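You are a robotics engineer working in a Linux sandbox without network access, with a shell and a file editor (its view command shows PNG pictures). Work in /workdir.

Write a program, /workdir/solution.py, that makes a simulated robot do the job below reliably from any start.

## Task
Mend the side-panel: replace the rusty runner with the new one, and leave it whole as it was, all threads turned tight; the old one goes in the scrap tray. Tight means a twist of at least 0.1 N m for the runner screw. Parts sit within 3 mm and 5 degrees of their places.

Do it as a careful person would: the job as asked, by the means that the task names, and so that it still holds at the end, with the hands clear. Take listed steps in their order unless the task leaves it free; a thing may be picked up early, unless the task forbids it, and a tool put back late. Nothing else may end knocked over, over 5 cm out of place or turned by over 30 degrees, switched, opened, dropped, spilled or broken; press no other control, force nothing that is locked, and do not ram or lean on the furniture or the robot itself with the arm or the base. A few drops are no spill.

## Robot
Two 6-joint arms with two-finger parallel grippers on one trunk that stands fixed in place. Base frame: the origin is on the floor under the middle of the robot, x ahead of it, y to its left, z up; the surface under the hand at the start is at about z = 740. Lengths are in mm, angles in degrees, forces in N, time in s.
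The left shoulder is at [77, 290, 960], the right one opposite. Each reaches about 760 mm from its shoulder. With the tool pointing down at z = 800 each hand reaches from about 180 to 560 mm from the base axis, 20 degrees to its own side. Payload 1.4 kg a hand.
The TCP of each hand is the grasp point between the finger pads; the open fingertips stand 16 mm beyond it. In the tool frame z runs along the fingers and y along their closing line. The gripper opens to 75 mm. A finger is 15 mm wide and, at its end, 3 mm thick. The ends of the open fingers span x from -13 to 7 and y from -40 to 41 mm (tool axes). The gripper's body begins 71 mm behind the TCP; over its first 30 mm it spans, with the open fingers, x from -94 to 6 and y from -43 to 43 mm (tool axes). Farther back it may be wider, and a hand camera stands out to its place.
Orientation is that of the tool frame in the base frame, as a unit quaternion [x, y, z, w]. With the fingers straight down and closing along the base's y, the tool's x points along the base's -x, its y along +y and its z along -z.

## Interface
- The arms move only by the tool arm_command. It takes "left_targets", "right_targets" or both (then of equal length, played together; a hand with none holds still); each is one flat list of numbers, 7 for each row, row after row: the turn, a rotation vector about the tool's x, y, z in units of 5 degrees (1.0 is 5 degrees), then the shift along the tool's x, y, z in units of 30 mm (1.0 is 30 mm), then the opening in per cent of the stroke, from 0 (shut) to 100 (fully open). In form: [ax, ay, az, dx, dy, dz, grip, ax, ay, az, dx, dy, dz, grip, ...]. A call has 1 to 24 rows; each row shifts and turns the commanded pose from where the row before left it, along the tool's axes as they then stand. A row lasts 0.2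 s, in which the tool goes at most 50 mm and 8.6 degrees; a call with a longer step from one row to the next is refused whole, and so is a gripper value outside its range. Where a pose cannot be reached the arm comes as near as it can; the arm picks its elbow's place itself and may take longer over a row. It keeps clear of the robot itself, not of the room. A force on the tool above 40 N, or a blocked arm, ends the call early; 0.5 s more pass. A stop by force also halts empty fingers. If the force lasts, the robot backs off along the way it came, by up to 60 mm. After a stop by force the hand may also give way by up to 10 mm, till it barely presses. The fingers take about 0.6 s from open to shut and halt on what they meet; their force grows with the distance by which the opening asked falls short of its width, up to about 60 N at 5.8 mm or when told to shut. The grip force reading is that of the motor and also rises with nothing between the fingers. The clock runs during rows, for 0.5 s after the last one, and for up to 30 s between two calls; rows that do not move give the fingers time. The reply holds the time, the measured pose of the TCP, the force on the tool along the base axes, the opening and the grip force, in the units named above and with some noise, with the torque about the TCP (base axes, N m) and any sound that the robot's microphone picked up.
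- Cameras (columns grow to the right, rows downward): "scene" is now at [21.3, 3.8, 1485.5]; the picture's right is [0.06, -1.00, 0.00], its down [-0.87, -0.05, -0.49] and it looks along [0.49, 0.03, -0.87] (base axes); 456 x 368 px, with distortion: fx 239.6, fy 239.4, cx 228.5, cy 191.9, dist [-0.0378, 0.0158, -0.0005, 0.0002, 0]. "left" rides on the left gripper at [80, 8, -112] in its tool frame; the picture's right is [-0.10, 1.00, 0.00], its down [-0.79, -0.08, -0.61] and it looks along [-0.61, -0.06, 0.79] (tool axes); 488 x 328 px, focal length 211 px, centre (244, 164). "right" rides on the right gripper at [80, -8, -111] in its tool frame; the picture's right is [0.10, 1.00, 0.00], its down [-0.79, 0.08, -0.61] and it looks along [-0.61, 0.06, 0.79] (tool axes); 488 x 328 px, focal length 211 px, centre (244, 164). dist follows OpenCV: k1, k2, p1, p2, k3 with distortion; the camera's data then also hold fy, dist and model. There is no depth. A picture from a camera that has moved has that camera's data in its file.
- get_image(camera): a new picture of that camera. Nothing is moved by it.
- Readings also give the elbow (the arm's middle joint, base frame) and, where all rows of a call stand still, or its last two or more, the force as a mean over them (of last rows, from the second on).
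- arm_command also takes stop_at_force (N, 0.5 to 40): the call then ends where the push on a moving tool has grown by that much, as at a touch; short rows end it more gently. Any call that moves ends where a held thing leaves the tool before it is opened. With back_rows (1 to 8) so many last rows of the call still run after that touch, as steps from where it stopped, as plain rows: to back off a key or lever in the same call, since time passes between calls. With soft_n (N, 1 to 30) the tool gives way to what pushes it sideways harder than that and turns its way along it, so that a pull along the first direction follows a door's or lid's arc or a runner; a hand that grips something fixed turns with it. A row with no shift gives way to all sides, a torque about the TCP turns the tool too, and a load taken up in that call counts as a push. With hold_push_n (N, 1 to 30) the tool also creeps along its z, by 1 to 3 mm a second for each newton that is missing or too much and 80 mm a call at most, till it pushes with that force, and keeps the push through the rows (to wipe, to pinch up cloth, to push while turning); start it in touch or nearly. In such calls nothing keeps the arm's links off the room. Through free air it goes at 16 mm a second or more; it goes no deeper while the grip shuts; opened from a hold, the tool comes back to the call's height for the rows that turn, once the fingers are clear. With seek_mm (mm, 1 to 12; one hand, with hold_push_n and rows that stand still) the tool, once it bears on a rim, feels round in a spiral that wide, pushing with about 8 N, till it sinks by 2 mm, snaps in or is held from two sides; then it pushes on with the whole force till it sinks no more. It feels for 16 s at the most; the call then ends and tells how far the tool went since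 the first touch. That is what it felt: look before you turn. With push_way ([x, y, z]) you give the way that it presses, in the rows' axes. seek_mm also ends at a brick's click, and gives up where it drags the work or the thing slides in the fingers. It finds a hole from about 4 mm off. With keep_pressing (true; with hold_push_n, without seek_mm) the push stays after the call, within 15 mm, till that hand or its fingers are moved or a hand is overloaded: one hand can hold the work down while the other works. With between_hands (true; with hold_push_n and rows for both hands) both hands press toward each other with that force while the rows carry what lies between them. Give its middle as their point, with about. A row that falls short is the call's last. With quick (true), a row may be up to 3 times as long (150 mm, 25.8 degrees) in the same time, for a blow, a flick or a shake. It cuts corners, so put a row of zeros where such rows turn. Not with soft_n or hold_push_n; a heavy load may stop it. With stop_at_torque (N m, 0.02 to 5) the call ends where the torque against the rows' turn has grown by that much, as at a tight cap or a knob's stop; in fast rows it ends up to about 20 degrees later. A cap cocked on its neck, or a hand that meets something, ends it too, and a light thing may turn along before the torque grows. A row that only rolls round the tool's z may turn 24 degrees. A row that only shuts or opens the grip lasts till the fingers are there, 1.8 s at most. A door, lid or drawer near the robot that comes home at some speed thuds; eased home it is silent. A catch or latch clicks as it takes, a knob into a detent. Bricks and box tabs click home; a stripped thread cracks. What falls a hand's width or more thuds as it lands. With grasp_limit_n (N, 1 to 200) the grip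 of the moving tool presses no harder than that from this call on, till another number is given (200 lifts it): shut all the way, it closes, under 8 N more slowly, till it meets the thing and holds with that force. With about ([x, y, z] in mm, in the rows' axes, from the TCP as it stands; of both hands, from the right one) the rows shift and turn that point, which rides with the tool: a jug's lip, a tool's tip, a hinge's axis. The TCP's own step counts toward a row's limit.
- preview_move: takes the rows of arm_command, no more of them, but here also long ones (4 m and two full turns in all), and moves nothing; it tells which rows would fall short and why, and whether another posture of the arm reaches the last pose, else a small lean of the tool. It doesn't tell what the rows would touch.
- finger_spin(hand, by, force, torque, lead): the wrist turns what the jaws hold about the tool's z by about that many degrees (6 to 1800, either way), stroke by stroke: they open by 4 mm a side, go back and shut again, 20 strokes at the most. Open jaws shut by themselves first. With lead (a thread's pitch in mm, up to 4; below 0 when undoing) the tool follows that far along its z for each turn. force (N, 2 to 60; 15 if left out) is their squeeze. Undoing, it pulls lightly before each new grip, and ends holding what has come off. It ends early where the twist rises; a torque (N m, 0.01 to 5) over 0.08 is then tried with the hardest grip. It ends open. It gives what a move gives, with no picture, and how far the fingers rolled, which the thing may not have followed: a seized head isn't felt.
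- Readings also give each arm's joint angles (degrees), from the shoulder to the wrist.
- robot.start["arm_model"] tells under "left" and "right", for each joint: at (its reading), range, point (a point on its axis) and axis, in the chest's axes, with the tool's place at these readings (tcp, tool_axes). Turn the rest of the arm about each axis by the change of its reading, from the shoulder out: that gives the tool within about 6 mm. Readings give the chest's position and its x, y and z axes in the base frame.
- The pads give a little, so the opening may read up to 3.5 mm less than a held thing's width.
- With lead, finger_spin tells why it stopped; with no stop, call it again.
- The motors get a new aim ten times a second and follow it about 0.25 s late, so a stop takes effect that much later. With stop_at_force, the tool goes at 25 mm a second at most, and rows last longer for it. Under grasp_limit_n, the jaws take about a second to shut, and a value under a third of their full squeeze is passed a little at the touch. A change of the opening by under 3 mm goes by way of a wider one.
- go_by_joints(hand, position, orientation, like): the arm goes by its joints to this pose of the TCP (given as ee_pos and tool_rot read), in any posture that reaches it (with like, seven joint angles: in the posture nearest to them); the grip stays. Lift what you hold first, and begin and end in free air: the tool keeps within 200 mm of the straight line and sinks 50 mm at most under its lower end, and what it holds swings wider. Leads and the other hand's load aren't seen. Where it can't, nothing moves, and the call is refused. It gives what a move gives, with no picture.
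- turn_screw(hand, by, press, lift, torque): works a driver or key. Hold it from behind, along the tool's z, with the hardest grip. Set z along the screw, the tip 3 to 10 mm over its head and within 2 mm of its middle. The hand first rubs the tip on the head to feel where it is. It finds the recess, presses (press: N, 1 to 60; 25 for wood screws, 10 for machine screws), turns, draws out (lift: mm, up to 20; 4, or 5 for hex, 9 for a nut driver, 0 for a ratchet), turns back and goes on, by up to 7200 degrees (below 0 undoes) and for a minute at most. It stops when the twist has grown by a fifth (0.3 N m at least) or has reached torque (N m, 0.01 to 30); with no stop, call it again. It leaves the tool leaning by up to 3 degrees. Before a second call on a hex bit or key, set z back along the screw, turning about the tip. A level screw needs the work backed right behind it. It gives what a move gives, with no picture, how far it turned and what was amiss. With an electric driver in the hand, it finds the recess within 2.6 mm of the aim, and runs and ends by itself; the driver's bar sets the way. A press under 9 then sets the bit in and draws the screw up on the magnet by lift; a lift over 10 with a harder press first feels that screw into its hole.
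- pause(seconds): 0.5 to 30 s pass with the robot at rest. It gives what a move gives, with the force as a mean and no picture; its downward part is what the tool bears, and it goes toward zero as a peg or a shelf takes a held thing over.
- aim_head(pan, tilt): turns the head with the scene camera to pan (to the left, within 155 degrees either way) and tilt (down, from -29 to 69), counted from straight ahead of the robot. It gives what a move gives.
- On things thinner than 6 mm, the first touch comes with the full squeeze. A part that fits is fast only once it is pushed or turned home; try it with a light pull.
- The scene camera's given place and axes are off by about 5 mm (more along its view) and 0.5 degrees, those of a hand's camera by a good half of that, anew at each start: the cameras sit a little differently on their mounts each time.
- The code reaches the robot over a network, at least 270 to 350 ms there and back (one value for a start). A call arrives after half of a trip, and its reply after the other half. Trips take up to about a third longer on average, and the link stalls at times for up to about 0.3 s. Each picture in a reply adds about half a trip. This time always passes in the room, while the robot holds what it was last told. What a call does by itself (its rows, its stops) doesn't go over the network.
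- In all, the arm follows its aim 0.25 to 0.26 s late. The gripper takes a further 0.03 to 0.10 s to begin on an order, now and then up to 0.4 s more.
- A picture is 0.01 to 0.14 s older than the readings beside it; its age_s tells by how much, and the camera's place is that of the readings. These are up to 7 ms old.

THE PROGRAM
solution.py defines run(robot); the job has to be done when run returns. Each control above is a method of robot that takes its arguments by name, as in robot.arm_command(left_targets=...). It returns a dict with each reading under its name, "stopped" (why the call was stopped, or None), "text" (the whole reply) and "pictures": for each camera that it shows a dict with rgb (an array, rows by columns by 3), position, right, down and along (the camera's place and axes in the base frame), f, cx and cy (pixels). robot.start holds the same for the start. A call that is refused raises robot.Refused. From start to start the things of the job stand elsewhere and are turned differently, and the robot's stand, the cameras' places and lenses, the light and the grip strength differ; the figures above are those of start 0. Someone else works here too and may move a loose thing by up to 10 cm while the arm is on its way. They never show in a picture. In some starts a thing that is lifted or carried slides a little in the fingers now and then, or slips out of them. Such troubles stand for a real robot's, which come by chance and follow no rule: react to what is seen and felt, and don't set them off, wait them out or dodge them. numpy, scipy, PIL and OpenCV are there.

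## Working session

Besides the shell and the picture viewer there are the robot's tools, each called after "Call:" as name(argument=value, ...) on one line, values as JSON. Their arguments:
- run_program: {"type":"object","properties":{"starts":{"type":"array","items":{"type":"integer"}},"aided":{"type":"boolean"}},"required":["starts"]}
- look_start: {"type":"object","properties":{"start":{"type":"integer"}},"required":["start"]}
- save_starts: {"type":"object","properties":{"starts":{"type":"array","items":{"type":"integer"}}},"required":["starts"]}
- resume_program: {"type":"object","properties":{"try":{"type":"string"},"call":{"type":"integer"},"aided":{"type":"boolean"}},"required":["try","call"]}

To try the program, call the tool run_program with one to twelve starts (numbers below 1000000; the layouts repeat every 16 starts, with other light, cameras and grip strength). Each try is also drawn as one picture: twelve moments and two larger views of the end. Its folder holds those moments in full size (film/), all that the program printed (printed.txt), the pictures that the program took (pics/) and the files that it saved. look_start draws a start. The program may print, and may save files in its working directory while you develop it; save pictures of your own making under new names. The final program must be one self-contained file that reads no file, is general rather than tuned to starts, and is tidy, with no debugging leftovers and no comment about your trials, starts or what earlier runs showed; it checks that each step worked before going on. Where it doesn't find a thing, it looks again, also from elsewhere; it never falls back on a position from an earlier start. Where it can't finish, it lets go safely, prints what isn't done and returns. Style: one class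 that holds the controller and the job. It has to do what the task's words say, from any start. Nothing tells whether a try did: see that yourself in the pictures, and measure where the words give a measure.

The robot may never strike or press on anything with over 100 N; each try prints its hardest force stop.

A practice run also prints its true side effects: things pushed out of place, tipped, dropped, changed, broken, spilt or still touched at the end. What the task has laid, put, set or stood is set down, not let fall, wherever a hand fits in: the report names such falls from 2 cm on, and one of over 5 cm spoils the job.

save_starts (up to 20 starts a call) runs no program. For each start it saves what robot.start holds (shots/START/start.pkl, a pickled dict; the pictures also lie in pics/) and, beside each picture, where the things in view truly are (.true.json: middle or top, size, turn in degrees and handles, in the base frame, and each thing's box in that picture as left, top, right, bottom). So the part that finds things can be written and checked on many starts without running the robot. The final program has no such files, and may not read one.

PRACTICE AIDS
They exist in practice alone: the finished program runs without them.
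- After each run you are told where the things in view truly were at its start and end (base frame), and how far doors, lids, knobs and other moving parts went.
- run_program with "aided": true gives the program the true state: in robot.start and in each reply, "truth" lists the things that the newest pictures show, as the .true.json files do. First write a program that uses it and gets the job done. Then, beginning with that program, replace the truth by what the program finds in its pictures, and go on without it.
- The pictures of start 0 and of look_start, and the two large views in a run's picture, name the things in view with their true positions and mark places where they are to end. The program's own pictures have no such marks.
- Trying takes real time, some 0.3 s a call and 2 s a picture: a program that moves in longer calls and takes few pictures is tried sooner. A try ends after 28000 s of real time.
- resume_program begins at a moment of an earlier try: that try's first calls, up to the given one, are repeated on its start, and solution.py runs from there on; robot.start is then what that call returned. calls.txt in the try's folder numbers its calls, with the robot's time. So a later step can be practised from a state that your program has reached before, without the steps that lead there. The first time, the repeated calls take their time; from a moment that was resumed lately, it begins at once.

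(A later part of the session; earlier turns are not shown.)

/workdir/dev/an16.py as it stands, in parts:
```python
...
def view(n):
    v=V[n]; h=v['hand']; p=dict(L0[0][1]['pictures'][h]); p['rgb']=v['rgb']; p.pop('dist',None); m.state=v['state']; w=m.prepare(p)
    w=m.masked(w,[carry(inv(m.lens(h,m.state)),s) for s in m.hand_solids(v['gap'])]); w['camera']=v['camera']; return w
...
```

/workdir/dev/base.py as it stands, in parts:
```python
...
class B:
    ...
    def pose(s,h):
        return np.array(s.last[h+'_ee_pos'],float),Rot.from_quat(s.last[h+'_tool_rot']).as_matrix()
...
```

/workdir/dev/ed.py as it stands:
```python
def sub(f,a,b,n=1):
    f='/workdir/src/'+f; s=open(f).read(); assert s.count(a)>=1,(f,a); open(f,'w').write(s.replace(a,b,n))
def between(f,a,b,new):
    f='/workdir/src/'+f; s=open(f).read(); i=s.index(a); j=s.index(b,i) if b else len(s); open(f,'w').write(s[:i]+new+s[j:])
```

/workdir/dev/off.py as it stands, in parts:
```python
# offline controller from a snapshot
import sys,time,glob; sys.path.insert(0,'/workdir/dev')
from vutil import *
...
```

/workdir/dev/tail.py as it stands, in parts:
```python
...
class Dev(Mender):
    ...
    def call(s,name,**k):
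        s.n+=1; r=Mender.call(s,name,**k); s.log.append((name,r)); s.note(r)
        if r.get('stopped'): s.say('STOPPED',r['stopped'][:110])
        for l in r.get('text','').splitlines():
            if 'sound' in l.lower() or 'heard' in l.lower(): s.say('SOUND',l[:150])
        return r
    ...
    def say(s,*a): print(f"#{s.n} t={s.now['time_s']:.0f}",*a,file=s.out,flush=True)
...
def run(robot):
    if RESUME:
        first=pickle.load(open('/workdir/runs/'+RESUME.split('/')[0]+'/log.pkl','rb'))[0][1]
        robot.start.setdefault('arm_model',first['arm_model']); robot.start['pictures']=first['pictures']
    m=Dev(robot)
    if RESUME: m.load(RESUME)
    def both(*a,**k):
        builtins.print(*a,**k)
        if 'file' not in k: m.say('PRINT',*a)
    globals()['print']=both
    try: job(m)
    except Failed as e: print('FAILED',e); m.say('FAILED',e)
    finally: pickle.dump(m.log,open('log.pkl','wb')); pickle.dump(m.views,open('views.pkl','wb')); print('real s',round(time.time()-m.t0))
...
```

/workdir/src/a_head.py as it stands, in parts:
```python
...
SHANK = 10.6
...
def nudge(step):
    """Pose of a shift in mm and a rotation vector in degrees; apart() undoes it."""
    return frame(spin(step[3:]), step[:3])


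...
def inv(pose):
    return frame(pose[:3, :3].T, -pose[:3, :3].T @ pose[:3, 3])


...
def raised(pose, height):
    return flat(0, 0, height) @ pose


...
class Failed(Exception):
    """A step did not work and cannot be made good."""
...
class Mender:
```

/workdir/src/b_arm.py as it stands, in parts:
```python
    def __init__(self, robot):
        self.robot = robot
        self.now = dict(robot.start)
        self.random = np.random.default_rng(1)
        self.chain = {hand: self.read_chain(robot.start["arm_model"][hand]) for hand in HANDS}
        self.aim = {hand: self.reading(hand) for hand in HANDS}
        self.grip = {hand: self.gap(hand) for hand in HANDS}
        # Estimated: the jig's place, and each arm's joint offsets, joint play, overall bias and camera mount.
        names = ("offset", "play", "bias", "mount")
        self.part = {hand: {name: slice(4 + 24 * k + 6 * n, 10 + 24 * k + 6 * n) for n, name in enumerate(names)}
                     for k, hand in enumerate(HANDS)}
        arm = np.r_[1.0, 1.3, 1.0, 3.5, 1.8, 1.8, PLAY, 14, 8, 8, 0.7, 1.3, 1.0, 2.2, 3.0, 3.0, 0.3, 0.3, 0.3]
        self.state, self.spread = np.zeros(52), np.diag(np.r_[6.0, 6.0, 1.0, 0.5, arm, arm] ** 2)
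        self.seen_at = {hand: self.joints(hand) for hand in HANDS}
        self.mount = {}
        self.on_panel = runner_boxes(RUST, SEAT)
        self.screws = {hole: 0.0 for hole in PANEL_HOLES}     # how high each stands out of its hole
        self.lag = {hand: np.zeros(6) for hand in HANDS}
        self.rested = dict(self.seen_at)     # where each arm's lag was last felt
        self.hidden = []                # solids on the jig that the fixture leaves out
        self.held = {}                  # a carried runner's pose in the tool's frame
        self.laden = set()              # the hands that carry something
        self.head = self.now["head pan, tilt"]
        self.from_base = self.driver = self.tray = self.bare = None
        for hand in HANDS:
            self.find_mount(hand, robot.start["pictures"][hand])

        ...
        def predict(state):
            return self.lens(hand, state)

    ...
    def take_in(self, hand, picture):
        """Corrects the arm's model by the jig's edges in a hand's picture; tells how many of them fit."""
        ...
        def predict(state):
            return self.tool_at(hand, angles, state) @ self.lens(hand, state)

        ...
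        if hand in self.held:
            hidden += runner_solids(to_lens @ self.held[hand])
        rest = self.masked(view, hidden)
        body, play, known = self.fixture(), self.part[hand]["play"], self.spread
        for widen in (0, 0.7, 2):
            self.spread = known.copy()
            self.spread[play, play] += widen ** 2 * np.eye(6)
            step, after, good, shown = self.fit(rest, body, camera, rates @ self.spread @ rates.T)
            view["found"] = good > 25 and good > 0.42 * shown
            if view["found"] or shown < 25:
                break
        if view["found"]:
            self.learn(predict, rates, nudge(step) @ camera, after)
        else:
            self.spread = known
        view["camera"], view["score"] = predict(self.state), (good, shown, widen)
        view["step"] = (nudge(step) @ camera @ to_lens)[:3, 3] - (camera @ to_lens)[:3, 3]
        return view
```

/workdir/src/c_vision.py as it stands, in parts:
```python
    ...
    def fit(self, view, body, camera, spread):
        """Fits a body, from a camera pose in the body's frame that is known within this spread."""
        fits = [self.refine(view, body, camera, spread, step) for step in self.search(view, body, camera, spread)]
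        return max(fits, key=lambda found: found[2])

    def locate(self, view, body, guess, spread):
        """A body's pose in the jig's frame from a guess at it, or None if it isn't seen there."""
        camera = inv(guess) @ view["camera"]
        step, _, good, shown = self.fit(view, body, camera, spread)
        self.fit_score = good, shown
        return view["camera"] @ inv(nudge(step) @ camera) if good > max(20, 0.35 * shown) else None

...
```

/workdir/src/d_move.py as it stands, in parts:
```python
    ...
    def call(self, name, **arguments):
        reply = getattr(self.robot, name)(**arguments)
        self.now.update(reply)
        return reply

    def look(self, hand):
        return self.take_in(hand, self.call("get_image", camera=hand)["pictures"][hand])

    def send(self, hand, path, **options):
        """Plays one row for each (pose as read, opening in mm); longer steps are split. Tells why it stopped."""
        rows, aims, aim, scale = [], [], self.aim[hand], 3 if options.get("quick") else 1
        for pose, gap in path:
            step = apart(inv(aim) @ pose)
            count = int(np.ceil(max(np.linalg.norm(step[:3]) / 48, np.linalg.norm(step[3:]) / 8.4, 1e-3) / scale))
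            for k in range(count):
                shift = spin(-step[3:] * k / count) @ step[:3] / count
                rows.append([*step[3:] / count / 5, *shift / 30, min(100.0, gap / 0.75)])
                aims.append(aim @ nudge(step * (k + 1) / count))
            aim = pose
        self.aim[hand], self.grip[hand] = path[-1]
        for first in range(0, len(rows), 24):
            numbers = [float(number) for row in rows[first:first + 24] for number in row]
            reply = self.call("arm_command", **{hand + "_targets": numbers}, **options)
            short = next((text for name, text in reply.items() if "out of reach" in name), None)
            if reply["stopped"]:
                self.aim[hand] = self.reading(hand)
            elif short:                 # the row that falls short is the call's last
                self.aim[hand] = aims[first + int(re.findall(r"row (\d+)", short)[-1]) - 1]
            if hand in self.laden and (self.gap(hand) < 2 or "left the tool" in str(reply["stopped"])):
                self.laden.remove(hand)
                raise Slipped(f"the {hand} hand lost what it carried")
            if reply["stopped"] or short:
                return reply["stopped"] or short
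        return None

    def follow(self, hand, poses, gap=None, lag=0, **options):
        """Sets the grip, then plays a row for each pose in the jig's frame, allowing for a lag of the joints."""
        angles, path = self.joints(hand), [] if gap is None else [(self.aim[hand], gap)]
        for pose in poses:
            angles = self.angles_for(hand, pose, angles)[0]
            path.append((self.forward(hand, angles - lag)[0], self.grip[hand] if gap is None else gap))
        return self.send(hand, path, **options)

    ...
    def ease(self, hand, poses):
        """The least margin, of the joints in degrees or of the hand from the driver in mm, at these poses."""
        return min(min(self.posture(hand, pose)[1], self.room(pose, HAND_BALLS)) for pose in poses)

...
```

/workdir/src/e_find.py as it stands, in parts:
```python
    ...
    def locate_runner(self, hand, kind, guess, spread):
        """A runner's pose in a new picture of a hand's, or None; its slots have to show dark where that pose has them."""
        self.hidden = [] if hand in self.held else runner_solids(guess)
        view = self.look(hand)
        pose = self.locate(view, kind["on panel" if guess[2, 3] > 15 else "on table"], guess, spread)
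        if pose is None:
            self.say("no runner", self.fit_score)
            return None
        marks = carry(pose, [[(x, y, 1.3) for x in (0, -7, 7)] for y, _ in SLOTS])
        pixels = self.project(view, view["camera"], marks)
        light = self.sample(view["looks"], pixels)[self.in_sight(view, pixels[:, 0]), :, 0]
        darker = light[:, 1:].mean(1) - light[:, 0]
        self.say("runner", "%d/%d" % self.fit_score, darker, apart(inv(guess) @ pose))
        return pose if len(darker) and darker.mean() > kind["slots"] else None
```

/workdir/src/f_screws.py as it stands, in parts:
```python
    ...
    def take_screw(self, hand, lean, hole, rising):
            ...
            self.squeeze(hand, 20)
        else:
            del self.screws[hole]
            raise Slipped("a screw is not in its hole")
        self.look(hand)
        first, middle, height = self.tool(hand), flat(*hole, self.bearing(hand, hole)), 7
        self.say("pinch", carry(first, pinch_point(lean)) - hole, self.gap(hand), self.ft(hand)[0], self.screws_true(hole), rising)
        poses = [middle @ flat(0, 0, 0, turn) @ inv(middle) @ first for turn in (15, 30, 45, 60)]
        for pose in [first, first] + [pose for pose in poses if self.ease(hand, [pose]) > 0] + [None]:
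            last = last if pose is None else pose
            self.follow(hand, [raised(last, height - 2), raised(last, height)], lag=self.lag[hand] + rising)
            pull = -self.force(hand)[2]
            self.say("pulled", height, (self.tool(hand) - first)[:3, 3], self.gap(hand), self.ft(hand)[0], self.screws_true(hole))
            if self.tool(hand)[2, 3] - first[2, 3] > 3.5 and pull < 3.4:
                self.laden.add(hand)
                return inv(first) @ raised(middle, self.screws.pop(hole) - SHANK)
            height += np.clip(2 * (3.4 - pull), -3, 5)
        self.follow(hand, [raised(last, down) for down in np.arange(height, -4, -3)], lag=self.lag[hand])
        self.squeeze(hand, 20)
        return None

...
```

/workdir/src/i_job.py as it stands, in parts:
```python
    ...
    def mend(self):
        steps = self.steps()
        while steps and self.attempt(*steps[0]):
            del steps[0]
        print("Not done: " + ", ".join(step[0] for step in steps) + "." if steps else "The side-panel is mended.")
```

```bash
cd /workdir; python3 - <<'E'
import sys; sys.path.insert(0,'/workdir/dev')
from ed import *
sub('b_arm.py','''        view["camera"], view["score"] = predict(self.state), (good, shown, widen)
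        view["step"] = (nudge(step) @ camera @ to_lens)[:3, 3] - (camera @ to_lens)[:3, 3]
''','''        self.doubts = 0 if found else self.doubts + (shown > 150)
        view["camera"] = predict(self.state)
        view["found"], view["score"] = found, (good, shown, widen)  # DEV
        view["step"] = (nudge(step) @ camera @ to_lens)[:3, 3] - (camera @ to_lens)[:3, 3]  # DEV
''')
sub('b_arm.py','''            view["found"] = good > 25 and good > 0.42 * shown
            if view["found"] or shown < 25:
                break
        if view["found"]:''','''            found = good > 25 and good > 0.42 * shown
            if found or shown < 25:
                break
        if found:''')
sub('b_arm.py',"""in a hand's picture; tells how many of them fit.\"\"\"""","""in a hand's picture; gives the view with its camera's pose.\"\"\"""")
sub('b_arm.py','''        self.head = self''','''        self.doubts = 0                 # pictures in a row in which the jig was not as it should be
        self.head = self''')
sub('d_move.py','''        return self.take_in(hand, self.call("get_image", camera=hand)["pictures"][hand])
''','''        view = self.take_in(hand, self.call("get_image", camera=hand)["pictures"][hand])
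        if self.doubts > 5:
            raise Failed("the jig and the panel no longer look as they should")
        return view
''')
sub('c_vision.py','self.fit_score = good, shown','self.fit_score = good, shown  # DEV')
sub('e_find.py','''        if pose is None:
            self.say("no runner", self.fit_score)
''','''        if pose is None:
            self.say("no runner", self.fit_score)
''')
E
cat > dev/fin.sh <<'E'
#!/bin/bash
# the clean build
cd /workdir; { cat src/[a-x]_*.py | grep -vE '^\s*self\.say\(|# DEV$'; printf '\n\ndef run(robot):\n    Mender(robot).mend()\n'; } > ${1:-solution.py}; python3 -c "exec(open('${1:-solution.py}').read())"
E
chmod +x dev/fin.sh; dev/fin.sh /tmp/clean.py; wc /tmp/clean.py; awk 'length>125{print FILENAME":"FNR": "length}' /tmp/clean.py; grep -nE "self\.(say|true|ft|screws_true|keep)\b" /tmp/clean.py; grep -h "look " runs/02[1-4]*/out.txt | grep -v "^$" | awk '{print $7}' | sort | uniq -c; grep -c "look .*False" runs/02[1-4]*/out.txt
```

```text
 1519 10085 81909 /tmp/clean.py
/tmp/clean.py:1115: 127
/tmp/clean.py:1165: 131
/tmp/clean.py:1207: 128
/tmp/clean.py:1310: 126
/tmp/clean.py:1409: 127
/tmp/clean.py:1493: 127
    310 False
      5 True
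runs/021_start51/out.txt:0
runs/021_start53/out.txt:0
runs/021_start54/out.txt:0
runs/021_start56/out.txt:0
runs/021_start57/out.txt:0
runs/021_start58/out.txt:2
runs/021_start61/out.txt:0
runs/021_start62/out.txt:0
runs/022_start56/out.txt:0
runs/022_start57/out.txt:0
runs/022_start58/out.txt:0
runs/022_start62/out.txt:6
runs/023_start51/out.txt:2
runs/023_start56/out.txt:0
runs/023_start57/out.txt:0
runs/023_start62/out.txt:0
runs/024_start72/out.txt:0
runs/024_start73/out.txt:0
runs/024_start74/out.txt:300
runs/024_start77/out.txt:0
```

```bash
cd /workdir; python3 - <<'E'
import sys; sys.path.insert(0,'/workdir/dev')
from ed import *
sub('f_screws.py','''        for pose in [first, first] + [pose for pose in poses if self.ease(hand, [pose]) > 0] + [None]:
            last = last if pose is None else pose
            self.follow(hand, [raised(last, height - 2), raised(last, height)], lag=self.lag[hand] + rising)
''','''        poses = [first, first] + [pose for pose in poses if self.ease(hand, [pose]) > 0]
        out = self.screws.pop(hole)
        self.laden.add(hand)
        for pose in poses + poses[-1:]:
            self.follow(hand, [raised(pose, height - 2), raised(pose, height)], lag=self.lag[hand] + rising)
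''')
sub('f_screws.py','''                self.laden.add(hand)
                return inv(first) @ raised(middle, self.screws.pop(hole) - SHANK)
''','''                return inv(first) @ raised(middle, out - SHANK)
''')
sub('f_screws.py','''        self.follow(hand, [raised(last, down) for down in np.arange(height, -4, -3)], lag=self.lag[hand])
''','''        self.laden.remove(hand)
        self.screws[hole] = out
        self.follow(hand, [raised(poses[-1], down) for down in np.linspace(height, -3, 6)], lag=self.lag[hand])
''')
s=open('/workdir/dev/tail.py').read()
s=s.replace("        s.n+=1; r=","        if s.now['time_s']>2300: raise KeyboardInterrupt\n        s.n+=1; r=").replace("    except Failed as e:","    except (Failed,KeyboardInterrupt) as e:")
open('/workdir/dev/tail.py','w').write(s)
E
printf 'def job(m):\n    m.mend()\n' > dev/e19.py; dev/mk.sh e19; cp -r src dev/src_025
```

```text
(no output)
```

Call:
run_program(starts=[80,81,82,84,87,88,89,90,91,92,94,95], aided=true)

```text
start 80: the program ran to its end; ended at 1036 s after 424 calls; force stops 0; side effects: none; picture: runs/025_start80/film.png
truly, at the start (base frame, mm): runner middle [450.0, -258.0, 746.0], turned 176.0 degrees; rusty runner middle [415.0, -20.0, 773.0], turned -90.0 degrees; scrap tray top [433.0, 336.0, 744.0], turned 6.0 degrees; oak side-panel middle [440.0, -20.0, 766.0], turned -90.0 degrees; electric cross screwdriver middle [591.0, -21.0, 899.0], turned -111.0 degrees; scrap tray middle [433.0, 336.0, 754.0], turned 6.0 degrees; cross screwdriver middle [394.0, -402.0, 755.0], turned -34.0 degrees; tool block middle [590.0, -21.0, 775.0], turned -111.0 degrees
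truly, at the end (base frame, mm): runner middle [415.0, -20.0, 773.0], turned -90.0 degrees; runner screw middle [415.0, 85.0, 765.0], turned -166.0 degrees; runner screw middle [415.0, -10.0, 765.0], turned -141.0 degrees; rusty runner middle [434.0, 337.0, 750.0], turned 6.0 degrees; scrap tray top [433.0, 336.0, 744.0], turned 6.0 degrees; cross screwdriver middle [394.0, -402.0, 755.0], turned -34.0 degrees; scrap tray middle [433.0, 336.0, 754.0], turned 6.0 degrees; left side arm middle [255.0, 791.0, 765.0], turned 156.0 degrees
truly, parts that move: way bar (green end pushed in: it drives in; red: o slides from -5 (shut) to 5 (open) mm: -5 at the start, -5 to -5 on the way, -5 at the end; electric cross screwdriver shaft turns from 0 (shut) to 360 (open) degrees: -0 at the start, -0 to -0 on the way, -0 at the end
The side-panel is mended.
real s 1820

start 81: the program ran to its end; ended at 1020 s after 416 calls; force stops 0; side effects: none; picture: runs/025_start81/film.png
truly, at the start (base frame, mm): runner middle [475.0, -277.0, 746.0], turned -4.0 degrees; runner screw middle [415.0, 85.0, 765.0], turned -90.0 degrees; runner screw middle [415.0, -10.0, 765.0], turned -90.0 degrees; runner screw middle [415.0, -105.0, 765.0], turned -90.0 degrees; rusty runner middle [415.0, -20.0, 773.0], turned -90.0 degrees; scrap tray top [429.0, 306.0, 744.0], turned -7.0 degrees; oak side-panel middle [440.0, -20.0, 766.0], turned -90.0 degrees; scrap tray middle [429.0, 306.0, 754.0], turned -7.0 degrees; electric cross screwdriver middle [576.0, -147.0, 899.0], turned -84.0 degrees; tool block middle [575.0, -147.0, 775.0], turned -84.0 degrees; cross screwdriver middle [424.0, -392.0, 755.0], turned 5.0 degrees
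truly, at the end (base frame, mm): runner middle [415.0, -20.0, 773.0], turned -90.0 degrees; runner screw middle [415.0, 85.0, 765.0], turned 24.0 degrees; runner screw middle [415.0, -10.0, 765.0], turned -112.0 degrees; runner screw middle [415.0, -105.0, 765.0], turned -136.0 degrees; rusty runner middle [432.0, 307.0, 750.0], turned -6.0 degrees; scrap tray top [429.0, 306.0, 744.0], turned -7.0 degrees; cross screwdriver middle [424.0, -392.0, 755.0], turned 5.0 degrees; scrap tray middle [429.0, 306.0, 754.0], turned -7.0 degrees; left side arm middle [255.0, 791.0, 765.0], turned 156.0 degrees; electric cross screwdriver middle [576.0, -147.0, 899.0], turned -84.0 degrees
truly, parts that move: way bar (green end pushed in: it drives in; red: o slides from -5 (shut) to 5 (open) mm: -5 at the start, -5 to -5 on the way, -5 at the end; electric cross screwdriver shaft turns from 0 (shut) to 360 (open) degrees: -0 at the start, -0 to -0 on the way, -0 at the end
The side-panel is mended.
real s 1762

start 82: the program ran to its end; ended at 1047 s after 423 calls; force stops 0; side effects: none; picture: runs/025_start82/film.png
truly, at the start (base frame, mm): runner middle [608.0, -246.0, 746.0], turned -180.0 degrees; rusty runner middle [465.0, -20.0, 773.0], turned -90.0 degrees; scrap tray top [473.0, 354.0, 744.0], turned 6.0 degrees; oak side-panel middle [490.0, -20.0, 766.0], turned -90.0 degrees; cross screwdriver middle [573.0, -349.0, 755.0], turned 16.0 degrees; scrap tray middle [473.0, 354.0, 754.0], turned 6.0 degrees; electric cross screwdriver middle [671.0, -23.0, 899.0], turned -70.0 degrees
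truly, at the end (base frame, mm): runner middle [465.0, -20.0, 773.0], turned -90.0 degrees; runner screw middle [465.0, 85.0, 765.0], turned -114.0 degrees; runner screw middle [465.0, -10.0, 765.0], turned -151.0 degrees; runner screw middle [465.0, -105.0, 765.0], turned -107.0 degrees; rusty runner middle [474.0, 352.0, 750.0], turned 6.0 degrees; scrap tray top [473.0, 354.0, 744.0], turned 6.0 degrees; scrap tray middle [473.0, 354.0, 754.0], turned 6.0 degrees; cross screwdriver middle [573.0, -349.0, 755.0], turned 16.0 degrees; left side arm middle [305.0, 791.0, 765.0], turned 156.0 degrees
truly, parts that move: electric cross screwdriver shaft turns from 0 (shut) to 360 (open) degrees: -0 at the start, -0 to -0 on the way, -0 at the end; way bar (green end pushed in: it drives in; red: o slides from -5 (shut) to 5 (open) mm: -5 at the start, -5 to -5 on the way, -5 at the end
Looking for the new runner: the right hand lost what it carried.
The side-panel is mended.
real s 1784

start 84: the program ran to its end; ended at 1098 s after 446 calls; force stops 0; side effects: none; picture: runs/025_start84/film.png
truly, at the start (base frame, mm): runner middle [479.0, -202.0, 746.0], turned -17.0 degrees; runner screw middle [415.0, -55.0, 765.0], turned -90.0 degrees; rusty runner middle [415.0, 30.0, 773.0], turned -90.0 degrees; scrap tray top [413.0, 412.0, 744.0], turned 26.0 degrees; oak side-panel middle [440.0, 30.0, 766.0], turned -90.0 degrees; electric cross screwdriver middle [607.0, -5.0, 899.0], turned -75.0 degrees; scrap tray middle [413.0, 412.0, 754.0], turned 26.0 degrees; tool block middle [606.0, -6.0, 775.0], turned -75.0 degrees; cross screwdriver middle [511.0, -323.0, 755.0], turned -6.0 degrees
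truly, at the end (base frame, mm): runner middle [415.0, 30.0, 773.0], turned -90.0 degrees; runner screw middle [415.0, 135.0, 765.0], turned -172.0 degrees; runner screw middle [415.0, 40.0, 765.0], turned -126.0 degrees; rusty runner middle [416.0, 410.0, 750.0], turned 26.0 degrees; scrap tray top [413.0, 412.0, 744.0], turned 26.0 degrees; scrap tray middle [413.0, 412.0, 754.0], turned 26.0 degrees; cross screwdriver middle [511.0, -323.0, 755.0], turned -6.0 degrees
truly, parts that move: electric cross screwdriver shaft turns from 0 (shut) to 360 (open) degrees: -0 at the start, -0 to -0 on the way, -0 at the end; way bar (green end pushed in: it drives in; red: o slides from -5 (shut) to 5 (open) mm: -5 at the start, -5 to -5 on the way, -5 at the end
The side-panel is mended.
real s 1864

start 87: the program ran to its end; ended at 1104 s after 467 calls; force stops 0; side effects: none; picture: runs/025_start87/film.png
truly, at the start (base frame, mm): runner middle [494.0, -149.0, 746.0], turned -5.0 degrees; rusty runner middle [415.0, 80.0, 773.0], turned -90.0 degrees; scrap tray top [439.0, 456.0, 744.0], turned 8.0 degrees; oak side-panel middle [440.0, 80.0, 766.0], turned -90.0 degrees; cross screwdriver middle [372.0, -262.0, 755.0], turned 2.0 degrees; electric cross screwdriver middle [587.0, -6.0, 899.0], turned -108.0 degrees; tool block middle [586.0, -6.0, 775.0], turned -108.0 degrees; scrap tray middle [439.0, 456.0, 754.0], turned 8.0 degrees
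truly, at the end (base frame, mm): runner middle [416.0, 80.0, 773.0], turned -90.0 degrees; runner screw middle [415.0, 185.0, 765.0], turned 4.0 degrees; runner screw middle [415.0, 90.0, 765.0], turned -79.0 degrees; rusty runner middle [438.0, 457.0, 750.0], turned 11.0 degrees; scrap tray top [439.0, 456.0, 744.0], turned 8.0 degrees; cross screwdriver middle [372.0, -262.0, 755.0], turned 2.0 degrees; scrap tray middle [439.0, 456.0, 754.0], turned 8.0 degrees
truly, parts that move: way bar (green end pushed in: it drives in; red: o slides from -5 (shut) to 5 (open) mm: -5 at the start, -5 to -5 on the way, -5 at the end; electric cross screwdriver shaft turns from 0 (shut) to 360 (open) degrees: -0 at the start, -0 to -0 on the way, -0 at the end
The side-panel is mended.
real s 1825

start 88: the program ran to its end; ended at 1127 s after 468 calls; force stops 0; side effects: none; picture: runs/025_start88/film.png
truly, at the start (base frame, mm): runner middle [303.0, -37.0, 746.0], turned 87.0 degrees; runner screw middle [415.0, 135.0, 765.0], turned -90.0 degrees; runner screw middle [415.0, 40.0, 765.0], turned -90.0 degrees; runner screw middle [415.0, -55.0, 765.0], turned -90.0 degrees; rusty runner middle [415.0, 30.0, 773.0], turned -90.0 degrees; scrap tray top [451.0, 409.0, 744.0], turned 19.0 degrees; oak side-panel middle [440.0, 30.0, 766.0], turned -90.0 degrees; cross screwdriver middle [525.0, -336.0, 755.0], turned -17.0 degrees; scrap tray middle [451.0, 409.0, 754.0], turned 19.0 degrees; electric cross screwdriver middle [664.0, -33.0, 899.0], turned -128.0 degrees; way bar (green end pushed in: it drives in; red: o middle [668.0, -36.0, 848.0], slid to -5.0 (shut -5.0, open 5.0); electric cross screwdriver shaft middle [664.0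, -32.0, 795.0], turned to -0.0 degrees (shut 0.0, open 360.0); tool block middle [664.0, -32.0, 775.0], turned -128.0 degrees
truly, at the end (base frame, mm): runner middle [415.0, 29.0, 773.0], turned -90.0 degrees; runner screw middle [415.0, 135.0, 765.0], turned -166.0 degrees; runner screw middle [415.0, 40.0, 765.0], turned -149.0 degrees; rusty runner middle [453.0, 409.0, 750.0], turned 18.0 degrees; scrap tray top [451.0, 409.0, 744.0], turned 19.0 degrees; scrap tray middle [451.0, 409.0, 754.0], turned 19.0 degrees; cross screwdriver middle [525.0, -336.0, 755.0], turned -17.0 degrees
truly, parts that move: way bar (green end pushed in: it drives in; red: o slides from -5 (shut) to 5 (open) mm: -5 at the start, -5 to -5 on the way, -5 at the end; electric cross screwdriver shaft turns from 0 (shut) to 360 (open) degrees: -0 at the start, -0 to -0 on the way, -0 at the end
The side-panel is mended.
real s 1897

start 89: the program ran to its end; ended at 1066 s after 441 calls; force stops 0; side effects: none; picture: runs/025_start89/film.png
truly, at the start (base frame, mm): runner middle [467.0, -252.0, 746.0], turned -159.0 degrees; runner screw middle [415.0, 85.0, 765.0], turned -90.0 degrees; runner screw middle [415.0, -10.0, 765.0], turned -90.0 degrees; runner screw middle [415.0, -105.0, 765.0], turned -90.0 degrees; rusty runner middle [415.0, -20.0, 773.0], turned -90.0 degrees; scrap tray top [406.0, 292.0, 744.0], turned 4.0 degrees; oak side-panel middle [440.0, -20.0, 766.0], turned -90.0 degrees; scrap tray middle [406.0, 292.0, 754.0], turned 4.0 degrees; electric cross screwdriver middle [592.0, -61.0, 899.0], turned -55.0 degrees; tool block middle [591.0, -62.0, 775.0], turned -55.0 degrees; cross screwdriver middle [484.0,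 -363.0, 755.0], turned 6.0 degrees
truly, at the end (base frame, mm): runner middle [415.0, -20.0, 773.0], turned -90.0 degrees; runner screw middle [415.0, 85.0, 765.0], turned -120.0 degrees; runner screw middle [415.0, -10.0, 765.0], turned -32.0 degrees; runner screw middle [415.0, -105.0, 765.0], turned -17.0 degrees; rusty runner middle [408.0, 291.0, 750.0], turned 6.0 degrees; scrap tray top [406.0, 292.0, 744.0], turned 4.0 degrees; scrap tray middle [406.0, 292.0, 754.0], turned 4.0 degrees; cross screwdriver middle [484.0, -363.0, 755.0], turned 6.0 degrees; left side arm middle [255.0, 791.0, 765.0], turned 156.0 degrees
truly, parts that move: way bar (green end pushed in: it drives in; red: o slides from -5 (shut) to 5 (open) mm: -5 at the start, -5 to -5 on the way, -5 at the end; electric cross screwdriver shaft turns from 0 (shut) to 360 (open) degrees: -0 at the start, -0 to -0 on the way, -0 at the end
Looking for the new runner: the right hand lost what it carried.
Looking for the new runner: the left hand lost what it carried.
The side-panel is mended.
real s 1859

start 90: the program ran to its end; ended at 1094 s after 473 calls; force stops 0; side effects: none; picture: runs/025_start90/film.png
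truly, at the start (base frame, mm): runner middle [537.0, -171.0, 746.0], turned -4.0 degrees; rusty runner middle [515.0, 80.0, 773.0], turned -90.0 degrees; scrap tray top [519.0, 415.0, 744.0], turned 23.0 degrees; oak side-panel middle [540.0, 80.0, 766.0], turned -90.0 degrees; electric cross screwdriver middle [666.0, -66.0, 899.0], turned -99.0 degrees; scrap tray middle [519.0, 415.0, 754.0], turned 23.0 degrees; cross screwdriver middle [531.0, -293.0, 755.0], turned 7.0 degrees; way bar (green end pushed in: it drives in; red: o middle [670.0, -67.0, 848.0], slid to -5.0 (shut -5.0, open 5.0); tool block middle [665.0, -66.0, 775.0], turned -100.0 degrees
truly, at the end (base frame, mm): runner middle [515.0, 80.0, 773.0], turned -90.0 degrees; runner screw middle [515.0, 185.0, 765.0], turned -101.0 degrees; runner screw middle [515.0, 90.0, 765.0], turned -121.0 degrees; rusty runner middle [523.0, 417.0, 750.0], turned 22.0 degrees; scrap tray top [519.0, 415.0, 744.0], turned 23.0 degrees; scrap tray middle [519.0, 415.0, 754.0], turned 23.0 degrees; cross screwdriver middle [531.0, -293.0, 755.0], turned 7.0 degrees
truly, parts that move: way bar (green end pushed in: it drives in; red: o slides from -5 (shut) to 5 (open) mm: -5 at the start, -5 to -5 on the way, -5 at the end; electric cross screwdriver shaft turns from 0 (shut) to 360 (open) degrees: -0 at the start, -0 to -0 on the way, -0 at the end
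Looking for the rusty runner: the left hand lost what it carried.
The side-panel is mended.
real s 1836

start 91: the program ran to its end; ended at 1026 s after 408 calls; force stops 0; side effects: none; picture: runs/025_start91/film.png
truly, at the start (base frame, mm): runner middle [461.0, -302.0, 746.0], turned -12.0 degrees; rusty runner middle [465.0, -70.0, 773.0], turned -90.0 degrees; scrap tray top [546.0, 249.0, 744.0], turned -20.0 degrees; cross screwdriver middle [549.0, -443.0, 755.0], turned 2.0 degrees; oak side-panel middle [490.0, -70.0, 766.0], turned -90.0 degrees; scrap tray middle [546.0, 249.0, 754.0], turned -20.0 degrees
truly, at the end (base frame, mm): runner middle [465.0, -70.0, 773.0], turned -90.0 degrees; runner screw middle [465.0, 35.0, 765.0], turned -115.0 degrees; runner screw middle [465.0, -60.0, 765.0], turned -107.0 degrees; runner screw middle [465.0, -155.0, 765.0], turned -135.0 degrees; rusty runner middle [546.0, 244.0, 750.0], turned -18.0 degrees; scrap tray top [546.0, 249.0, 744.0], turned -20.0 degrees; cross screwdriver middle [549.0, -443.0, 755.0], turned 2.0 degrees; left side arm middle [305.0, 741.0, 765.0], turned 156.0 degrees; scrap tray middle [546.0, 249.0, 754.0], turned -20.0 degrees; right side arm middle [459.0, 742.0, 765.0], turned 28.0 degrees
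truly, parts that move: way bar (green end pushed in: it drives in; red: o slides from -5 (shut) to 5 (open) mm: -5 at the start, -5 to -5 on the way, -5 at the end; electric cross screwdriver shaft turns from 0 (shut) to 360 (open) degrees: -0 at the start, -0 to -0 on the way, -0 at the end
The side-panel is mended.
real s 1748

start 92: the program ran to its end; ended at 1075 s after 429 calls; force stops 0; side effects: none; picture: runs/025_start92/film.png
truly, at the start (base frame, mm): runner middle [472.0, -238.0, 746.0], turned 3.0 degrees; runner screw middle [415.0, -105.0, 765.0], turned -90.0 degrees; rusty runner middle [415.0, -20.0, 773.0], turned -90.0 degrees; scrap tray top [431.0, 336.0, 744.0], turned -15.0 degrees; oak side-panel middle [440.0, -20.0, 766.0], turned -90.0 degrees; cross screwdriver middle [527.0, -405.0, 755.0], turned 13.0 degrees; scrap tray middle [431.0, 336.0, 754.0], turned -15.0 degrees; electric cross screwdriver middle [594.0, -98.0, 899.0], turned -121.0 degrees; way bar (green end pushed in: it drives in; red: o middle [598.0, -101.0, 848.0], slid to -5.0 (shut -5.0, open 5.0); tool block middle [593.0, -98.0, 775.0], turned -121.0 degrees
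truly, at the end (base frame, mm): runner middle [415.0, -20.0, 773.0], turned -90.0 degrees; runner screw middle [415.0, 85.0, 765.0], turned -80.0 degrees; runner screw middle [415.0, -10.0, 765.0], turned -125.0 degrees; runner screw middle [415.0, -105.0, 765.0], turned -150.0 degrees; rusty runner middle [435.0, 335.0, 750.0], turned -14.0 degrees; scrap tray top [431.0, 336.0, 744.0], turned -15.0 degrees; scrap tray middle [431.0, 336.0, 754.0], turned -15.0 degrees; cross screwdriver middle [527.0, -405.0, 755.0], turned 13.0 degrees; left side arm middle [255.0, 791.0, 765.0], turned 156.0 degrees
truly, parts that move: way bar (green end pushed in: it drives in; red: o slides from -5 (shut) to 5 (open) mm: -5 at the start, -5 to -5 on the way, -5 at the end; electric cross screwdriver shaft turns from 0 (shut) to 360 (open) degrees: -0 at the start, -0 to -0 on the way, -0 at the end
The side-panel is mended.
real s 1859

start 94: the program ran to its end; ended at 1193 s after 481 calls; force stops 0; side effects: none; picture: runs/025_start94/film.png
truly, at the start (base frame, mm): runner middle [611.0, -316.0, 746.0], turned 169.0 degrees; rusty runner middle [465.0, -70.0, 773.0], turned -90.0 degrees; scrap tray top [510.0, 277.0, 744.0], turned 1.0 degrees; oak side-panel middle [490.0, -70.0, 766.0], turned -90.0 degrees; scrap tray middle [510.0, 277.0, 754.0], turned 1.0 degrees; electric cross screwdriver middle [662.0, -62.0, 899.0], turned -71.0 degrees; cross screwdriver middle [513.0, -445.0, 755.0], turned 0.0 degrees
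truly, at the end (base frame, mm): runner middle [465.0, -69.0, 773.0], turned -90.0 degrees; runner screw middle [465.0, 35.0, 765.0], turned -159.0 degrees; runner screw middle [465.0, -60.0, 765.0], turned -152.0 degrees; runner screw middle [465.0, -155.0, 765.0], turned -144.0 degrees; rusty runner middle [510.0, 274.0, 750.0], turned 2.0 degrees; scrap tray top [510.0, 277.0, 744.0], turned 1.0 degrees; cross screwdriver middle [513.0, -445.0, 755.0], turned 0.0 degrees; scrap tray middle [510.0, 277.0, 754.0], turned 1.0 degrees; left side arm middle [305.0, 741.0, 765.0], turned 156.0 degrees; right side arm middle [459.0, 742.0, 765.0], turned 28.0 degrees
truly, parts that move: way bar (green end pushed in: it drives in; red: o slides from -5 (shut) to 5 (open) mm: -5 at the start, -5 to -5 on the way, -5 at the end; electric cross screwdriver shaft turns from 0 (shut) to 360 (open) degrees: -0 at the start, -0 to -0 on the way, -0 at the end
Looking for a screw: the left hand lost what it carried.
The side-panel is mended.
real s 1952

start 95: the program ran to its end; ended at 1120 s after 462 calls; force stops 0; side effects: none; picture: runs/025_start95/film.png
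truly, at the start (base frame, mm): runner middle [451.0, -337.0, 746.0], turned -10.0 degrees; runner screw middle [415.0, -15.0, 765.0], turned -90.0 degrees; runner screw middle [415.0, -110.0, 765.0], turned -90.0 degrees; runner screw middle [415.0, -205.0, 765.0], turned -90.0 degrees; rusty runner middle [415.0, -120.0, 773.0], turned -90.0 degrees; scrap tray top [424.0, 207.0, 744.0], turned -4.0 degrees; oak side-panel middle [440.0, -120.0, 766.0], turned -90.0 degrees; cross screwdriver middle [393.0, -464.0, 755.0], turned 9.0 degrees; scrap tray middle [424.0, 207.0, 754.0], turned -4.0 degrees; electric cross screwdriver middle [639.0, -100.0, 899.0], turned -58.0 degrees; tool block middle [638.0, -101.0, 775.0], turned -58.0 degrees
truly, at the end (base frame, mm): runner middle [415.0, -120.0, 773.0], turned -90.0 degrees; runner screw middle [415.0, -15.0, 765.0], turned -130.0 degrees; runner screw middle [415.0, -110.0, 765.0], turned -2.0 degrees; runner screw middle [415.0, -205.0, 765.0], turned -109.0 degrees; rusty runner middle [427.0, 204.0, 750.0], turned -2.0 degrees; scrap tray top [424.0, 207.0, 744.0], turned -4.0 degrees; cross screwdriver middle [393.0, -464.0, 755.0], turned 9.0 degrees; left side arm middle [255.0, 691.0, 765.0], turned 156.0 degrees; scrap tray middle [424.0, 207.0, 754.0], turned -4.0 degrees; right side arm middle [409.0, 692.0, 765.0], turned 28.0 degrees; oak side-panel middle [440.0, -120.0, 766.0], turned -90.0 degrees
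truly, parts that move: way bar (green end pushed in: it drives in; red: o slides from -5 (shut) to 5 (open) mm: -5 at the start, -5 to -5 on the way, -5 at the end; electric cross screwdriver shaft turns from 0 (shut) to 360 (open) degrees: -0 at the start, -0 to -0 on the way, -0 at the end
The side-panel is mended.
real s 1890
```

```bash
cd /workdir; for s in 81 89; do echo == $s; sed -n '/STAGE tighten the first/,$p' runs/025_start$s/out.txt | grep -E "STAGE|twist|STOPPED|stroke|SOUND" | cut -c1-170 | awk '/STAGE/{print;n=0;next} {b[n++]=$0} /twist/{ if(!p){for(i=(n>6?n-6:0);i<n-1;i++)print b[i]}; p=1; print; next} {if(p&&/STOP/)print; if(/stroke/)p=0}'; done; grep -h SOUND runs/025*/out.txt | sed 's/^#[0-9]* t=[0-9]* //' | sort | uniq -c
```

```text
== 81
#291 t=662 === STAGE tighten the first screw
#318 t=748 stroke 1793 9.1 [-2.2 -0.1  1.2] [([-25, -85, 26], -96, 0)]
#320 t=756 stroke 1992 9.5 [-1.7  0.2  1.5] [([-25, -85, 26], 65, 0)]
#322 t=763 STOPPED stopped in row 10 (right hand): the torque grew by the amount asked; the commanded pose is now the measured on
#322 t=763 stroke 2190 9.1 [ 0.4 -0.4  1.6] [([-25, -85, 25], -134, 0)]
#330 t=780 STOPPED stopped in row 3 (right hand): the torque grew by the amount asked; the commanded pose is now the measured one
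#330 t=780   twist -6.956639272349953 9.1 [ 0.05 -0.06 -0.06] [([-25, -85, 25], -133, 0)]
#331 t=781 STOPPED stopped in row 3 (right hand): the torque grew by the amount asked; the commanded pose is now the measured one
#331 t=781   twist -1.4797825379352085 9.1 [ 0.16  0.02 -0.08] [([-25, -85, 25], -133, 0)]
#332 t=783   twist -17.400077127681683 9.1 [-0.13 -0.06  0.18] [([-25, -85, 25], -138, 0)]
#333 t=784 === STAGE tighten the second screw
#358 t=870 stroke 1991 9.1 [-0.5  0.6  1.4] [([-25, 10, 26], 93, 0)]
#360 t=876 stroke 2189 9.1 [-4.   1.2  0.4] [([-25, 10, 25], -109, 0)]
#362 t=881 STOPPED stopped in row 3 (left hand): the torque grew by the amount asked; the commanded pose is now the measured one
#362 t=881 stroke 2198 9.1 [-0.5  1.1 -1.4] [([-25, 10, 25], -113, 0)]
#370 t=896 STOPPED stopped in row 3 (left hand): the torque grew by the amount asked; the commanded pose is now the measured one
#370 t=896   twist -5.644906088236946 9.1 [ 0.13 -0.01 -0.09] [([-25, 10, 25], -113, 0)]
#371 t=897 STOPPED stopped in row 3 (left hand): the torque grew by the amount asked; the commanded pose is now the measured one
#371 t=897   twist -2.1939190743576047 9.1 [-0.06  0.07 -0.09] [([-25, 10, 25], -113, 0)]
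#372 t=899   twist -17.744492746077015 9.1 [0.1  0.08 0.28] [([-25, 10, 25], -113, 0)]
#373 t=900 === STAGE tighten the third screw
#398 t=984 stroke 1990 9.1 [-0.7  0.1  1.8] [([-25, 105, 26], -145, 0)]
#400 t=990 stroke 2188 9.1 [-0.1  0.3  2.4] [([-25, 105, 25], 16, 0)]
#402 t=995 STOPPED stopped in row 3 (left hand): the torque grew by the amount asked; the commanded pose is now the measured one
#402 t=995 stroke 2190 9.1 [-0.5  0.8 -3.2] [([-25, 105, 25], 32, 0)]
#410 t=1010 STOPPED stopped in row 2 (left hand): the torque grew by the amount asked; the commanded pose is now the measured one
#410 t=1010   twist -1.2837585700538678 9.1 [-0.04  0.05 -0.08] [([-25, 105, 25], 34, 0)]
#411 t=1011 STOPPED stopped in row 2 (left hand): the torque grew by the amount asked; the commanded pose is now the measured one
#411 t=1011   twist -1.7528027300848656 8.7 [-0.03  0.09 -0.03] [([-25, 105, 25], 36, 0)]
#412 t=1012   twist -17.59997382925523 9.1 [0.05 0.14 0.36] [([-25, 105, 25], 25, 0)]
#413 t=1014 === STAGE take the hands away
== 89
#321 t=718 === STAGE tighten the first screw
#346 t=804 stroke 1932 9.2 [-0.6 -0.5  1.8] [([-25, -85, 26], -128, 0)]
#348 t=812 stroke 2131 8.9 [-2.5  0.   1.1] [([-25, -85, 26], 33, 0)]
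#350 t=817 STOPPED stopped in row 5 (right hand): the torque grew by the amount asked; the commanded pose is now the measured one
#350 t=817 stroke 2180 9.2 [-1.1  0.4  1. ] [([-25, -85, 25], -13, 0)]
#357 t=828 STOPPED stopped in row 2 (right hand): the torque grew by the amount asked; the commanded pose is now the measured one
#357 t=828   twist -1.2289349556437166 9.2 [ 0.   -0.01 -0.06] [([-25, -85, 25], -11, 0)]
#358 t=829 STOPPED stopped in row 3 (right hand): the torque grew by the amount asked; the commanded pose is now the measured one
#358 t=829   twist -2.075756713853495 9.2 [-0.08  0.07 -0.03] [([-25, -85, 25], -14, 0)]
#359 t=831   twist -17.352972613524255 8.9 [ 0.06 -0.03  0.15] [([-25, -85, 25], -17, 0)]
#360 t=833 === STAGE tighten the second screw
#366 t=848 STOPPED stopped in row 8 (right hand): the torque grew by the amount asked; the commanded pose is now the measured one
#384 t=914 stroke 1903 8.9 [-3.3 -1.7  0.7] [([-25, 10, 26], -94, 0)]
#386 t=922 stroke 2103 8.9 [-2.5 -2.   1.2] [([-25, 10, 26], 63, 0)]
#388 t=928 STOPPED stopped in row 7 (right hand): the torque grew by the amount asked; the commanded pose is now the measured one
#388 t=928 stroke 2208 8.9 [ 0.6  0.1 -1.5] [([-25, 10, 25], -33, 0)]
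#396 t=943 STOPPED stopped in row 3 (right hand): the torque grew by the amount asked; the commanded pose is now the measured one
#396 t=943   twist -3.4568469597948543 8.9 [-0.06  0.06 -0.12] [([-25, 10, 25], -32, 0)]
#397 t=944 STOPPED stopped in row 3 (right hand): the torque grew by the amount asked; the commanded pose is now the measured one
#397 t=944   twist -2.3591541529636326 8.9 [ 0.04  0.12 -0.11] [([-25, 10, 25], -32, 0)]
#398 t=946   twist -17.021837931336314 9.2 [-0.05 -0.03  0.26] [([-25, 10, 25], -33, 0)]
#399 t=947 === STAGE tighten the third screw
#406 t=966 STOPPED stopped in row 8 (left hand): the torque grew by the amount asked; the commanded pose is now the measured one
#424 t=1031 stroke 1921 9.2 [-1.5  0.3  2.4] [([-25, 105, 26], 145, 0)]
#426 t=1038 stroke 2120 9.2 [-1.7 -1.1 -0.5] [([-25, 105, 26], -55, 0)]
#428 t=1043 STOPPED stopped in row 6 (left hand): the torque grew by the amount asked; the commanded pose is now the measured one
#428 t=1043 stroke 2192 8.9 [-1.   1.3 -0.5] [([-25, 105, 25], -116, 0)]
#435 t=1056 STOPPED stopped in row 2 (left hand): the torque grew by the amount asked; the commanded pose is now the measured one
#435 t=1056   twist -1.150010895179049 9.2 [ 0.04  0.02 -0.05] [([-25, 105, 25], -117, 0)]
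#436 t=1057 STOPPED stopped in row 2 (left hand): the torque grew by the amount asked; the commanded pose is now the measured one
#436 t=1057   twist -1.4017841152480754 9.2 [-0.05 -0.26 -0.03] [([-25, 105, 25], -118, 0)]
#437 t=1058   twist -17.890700739891592 9.2 [0.18 0.09 0.13] [([-25, 105, 25], -120, 0)]
#438 t=1060 === STAGE take the hands away
```

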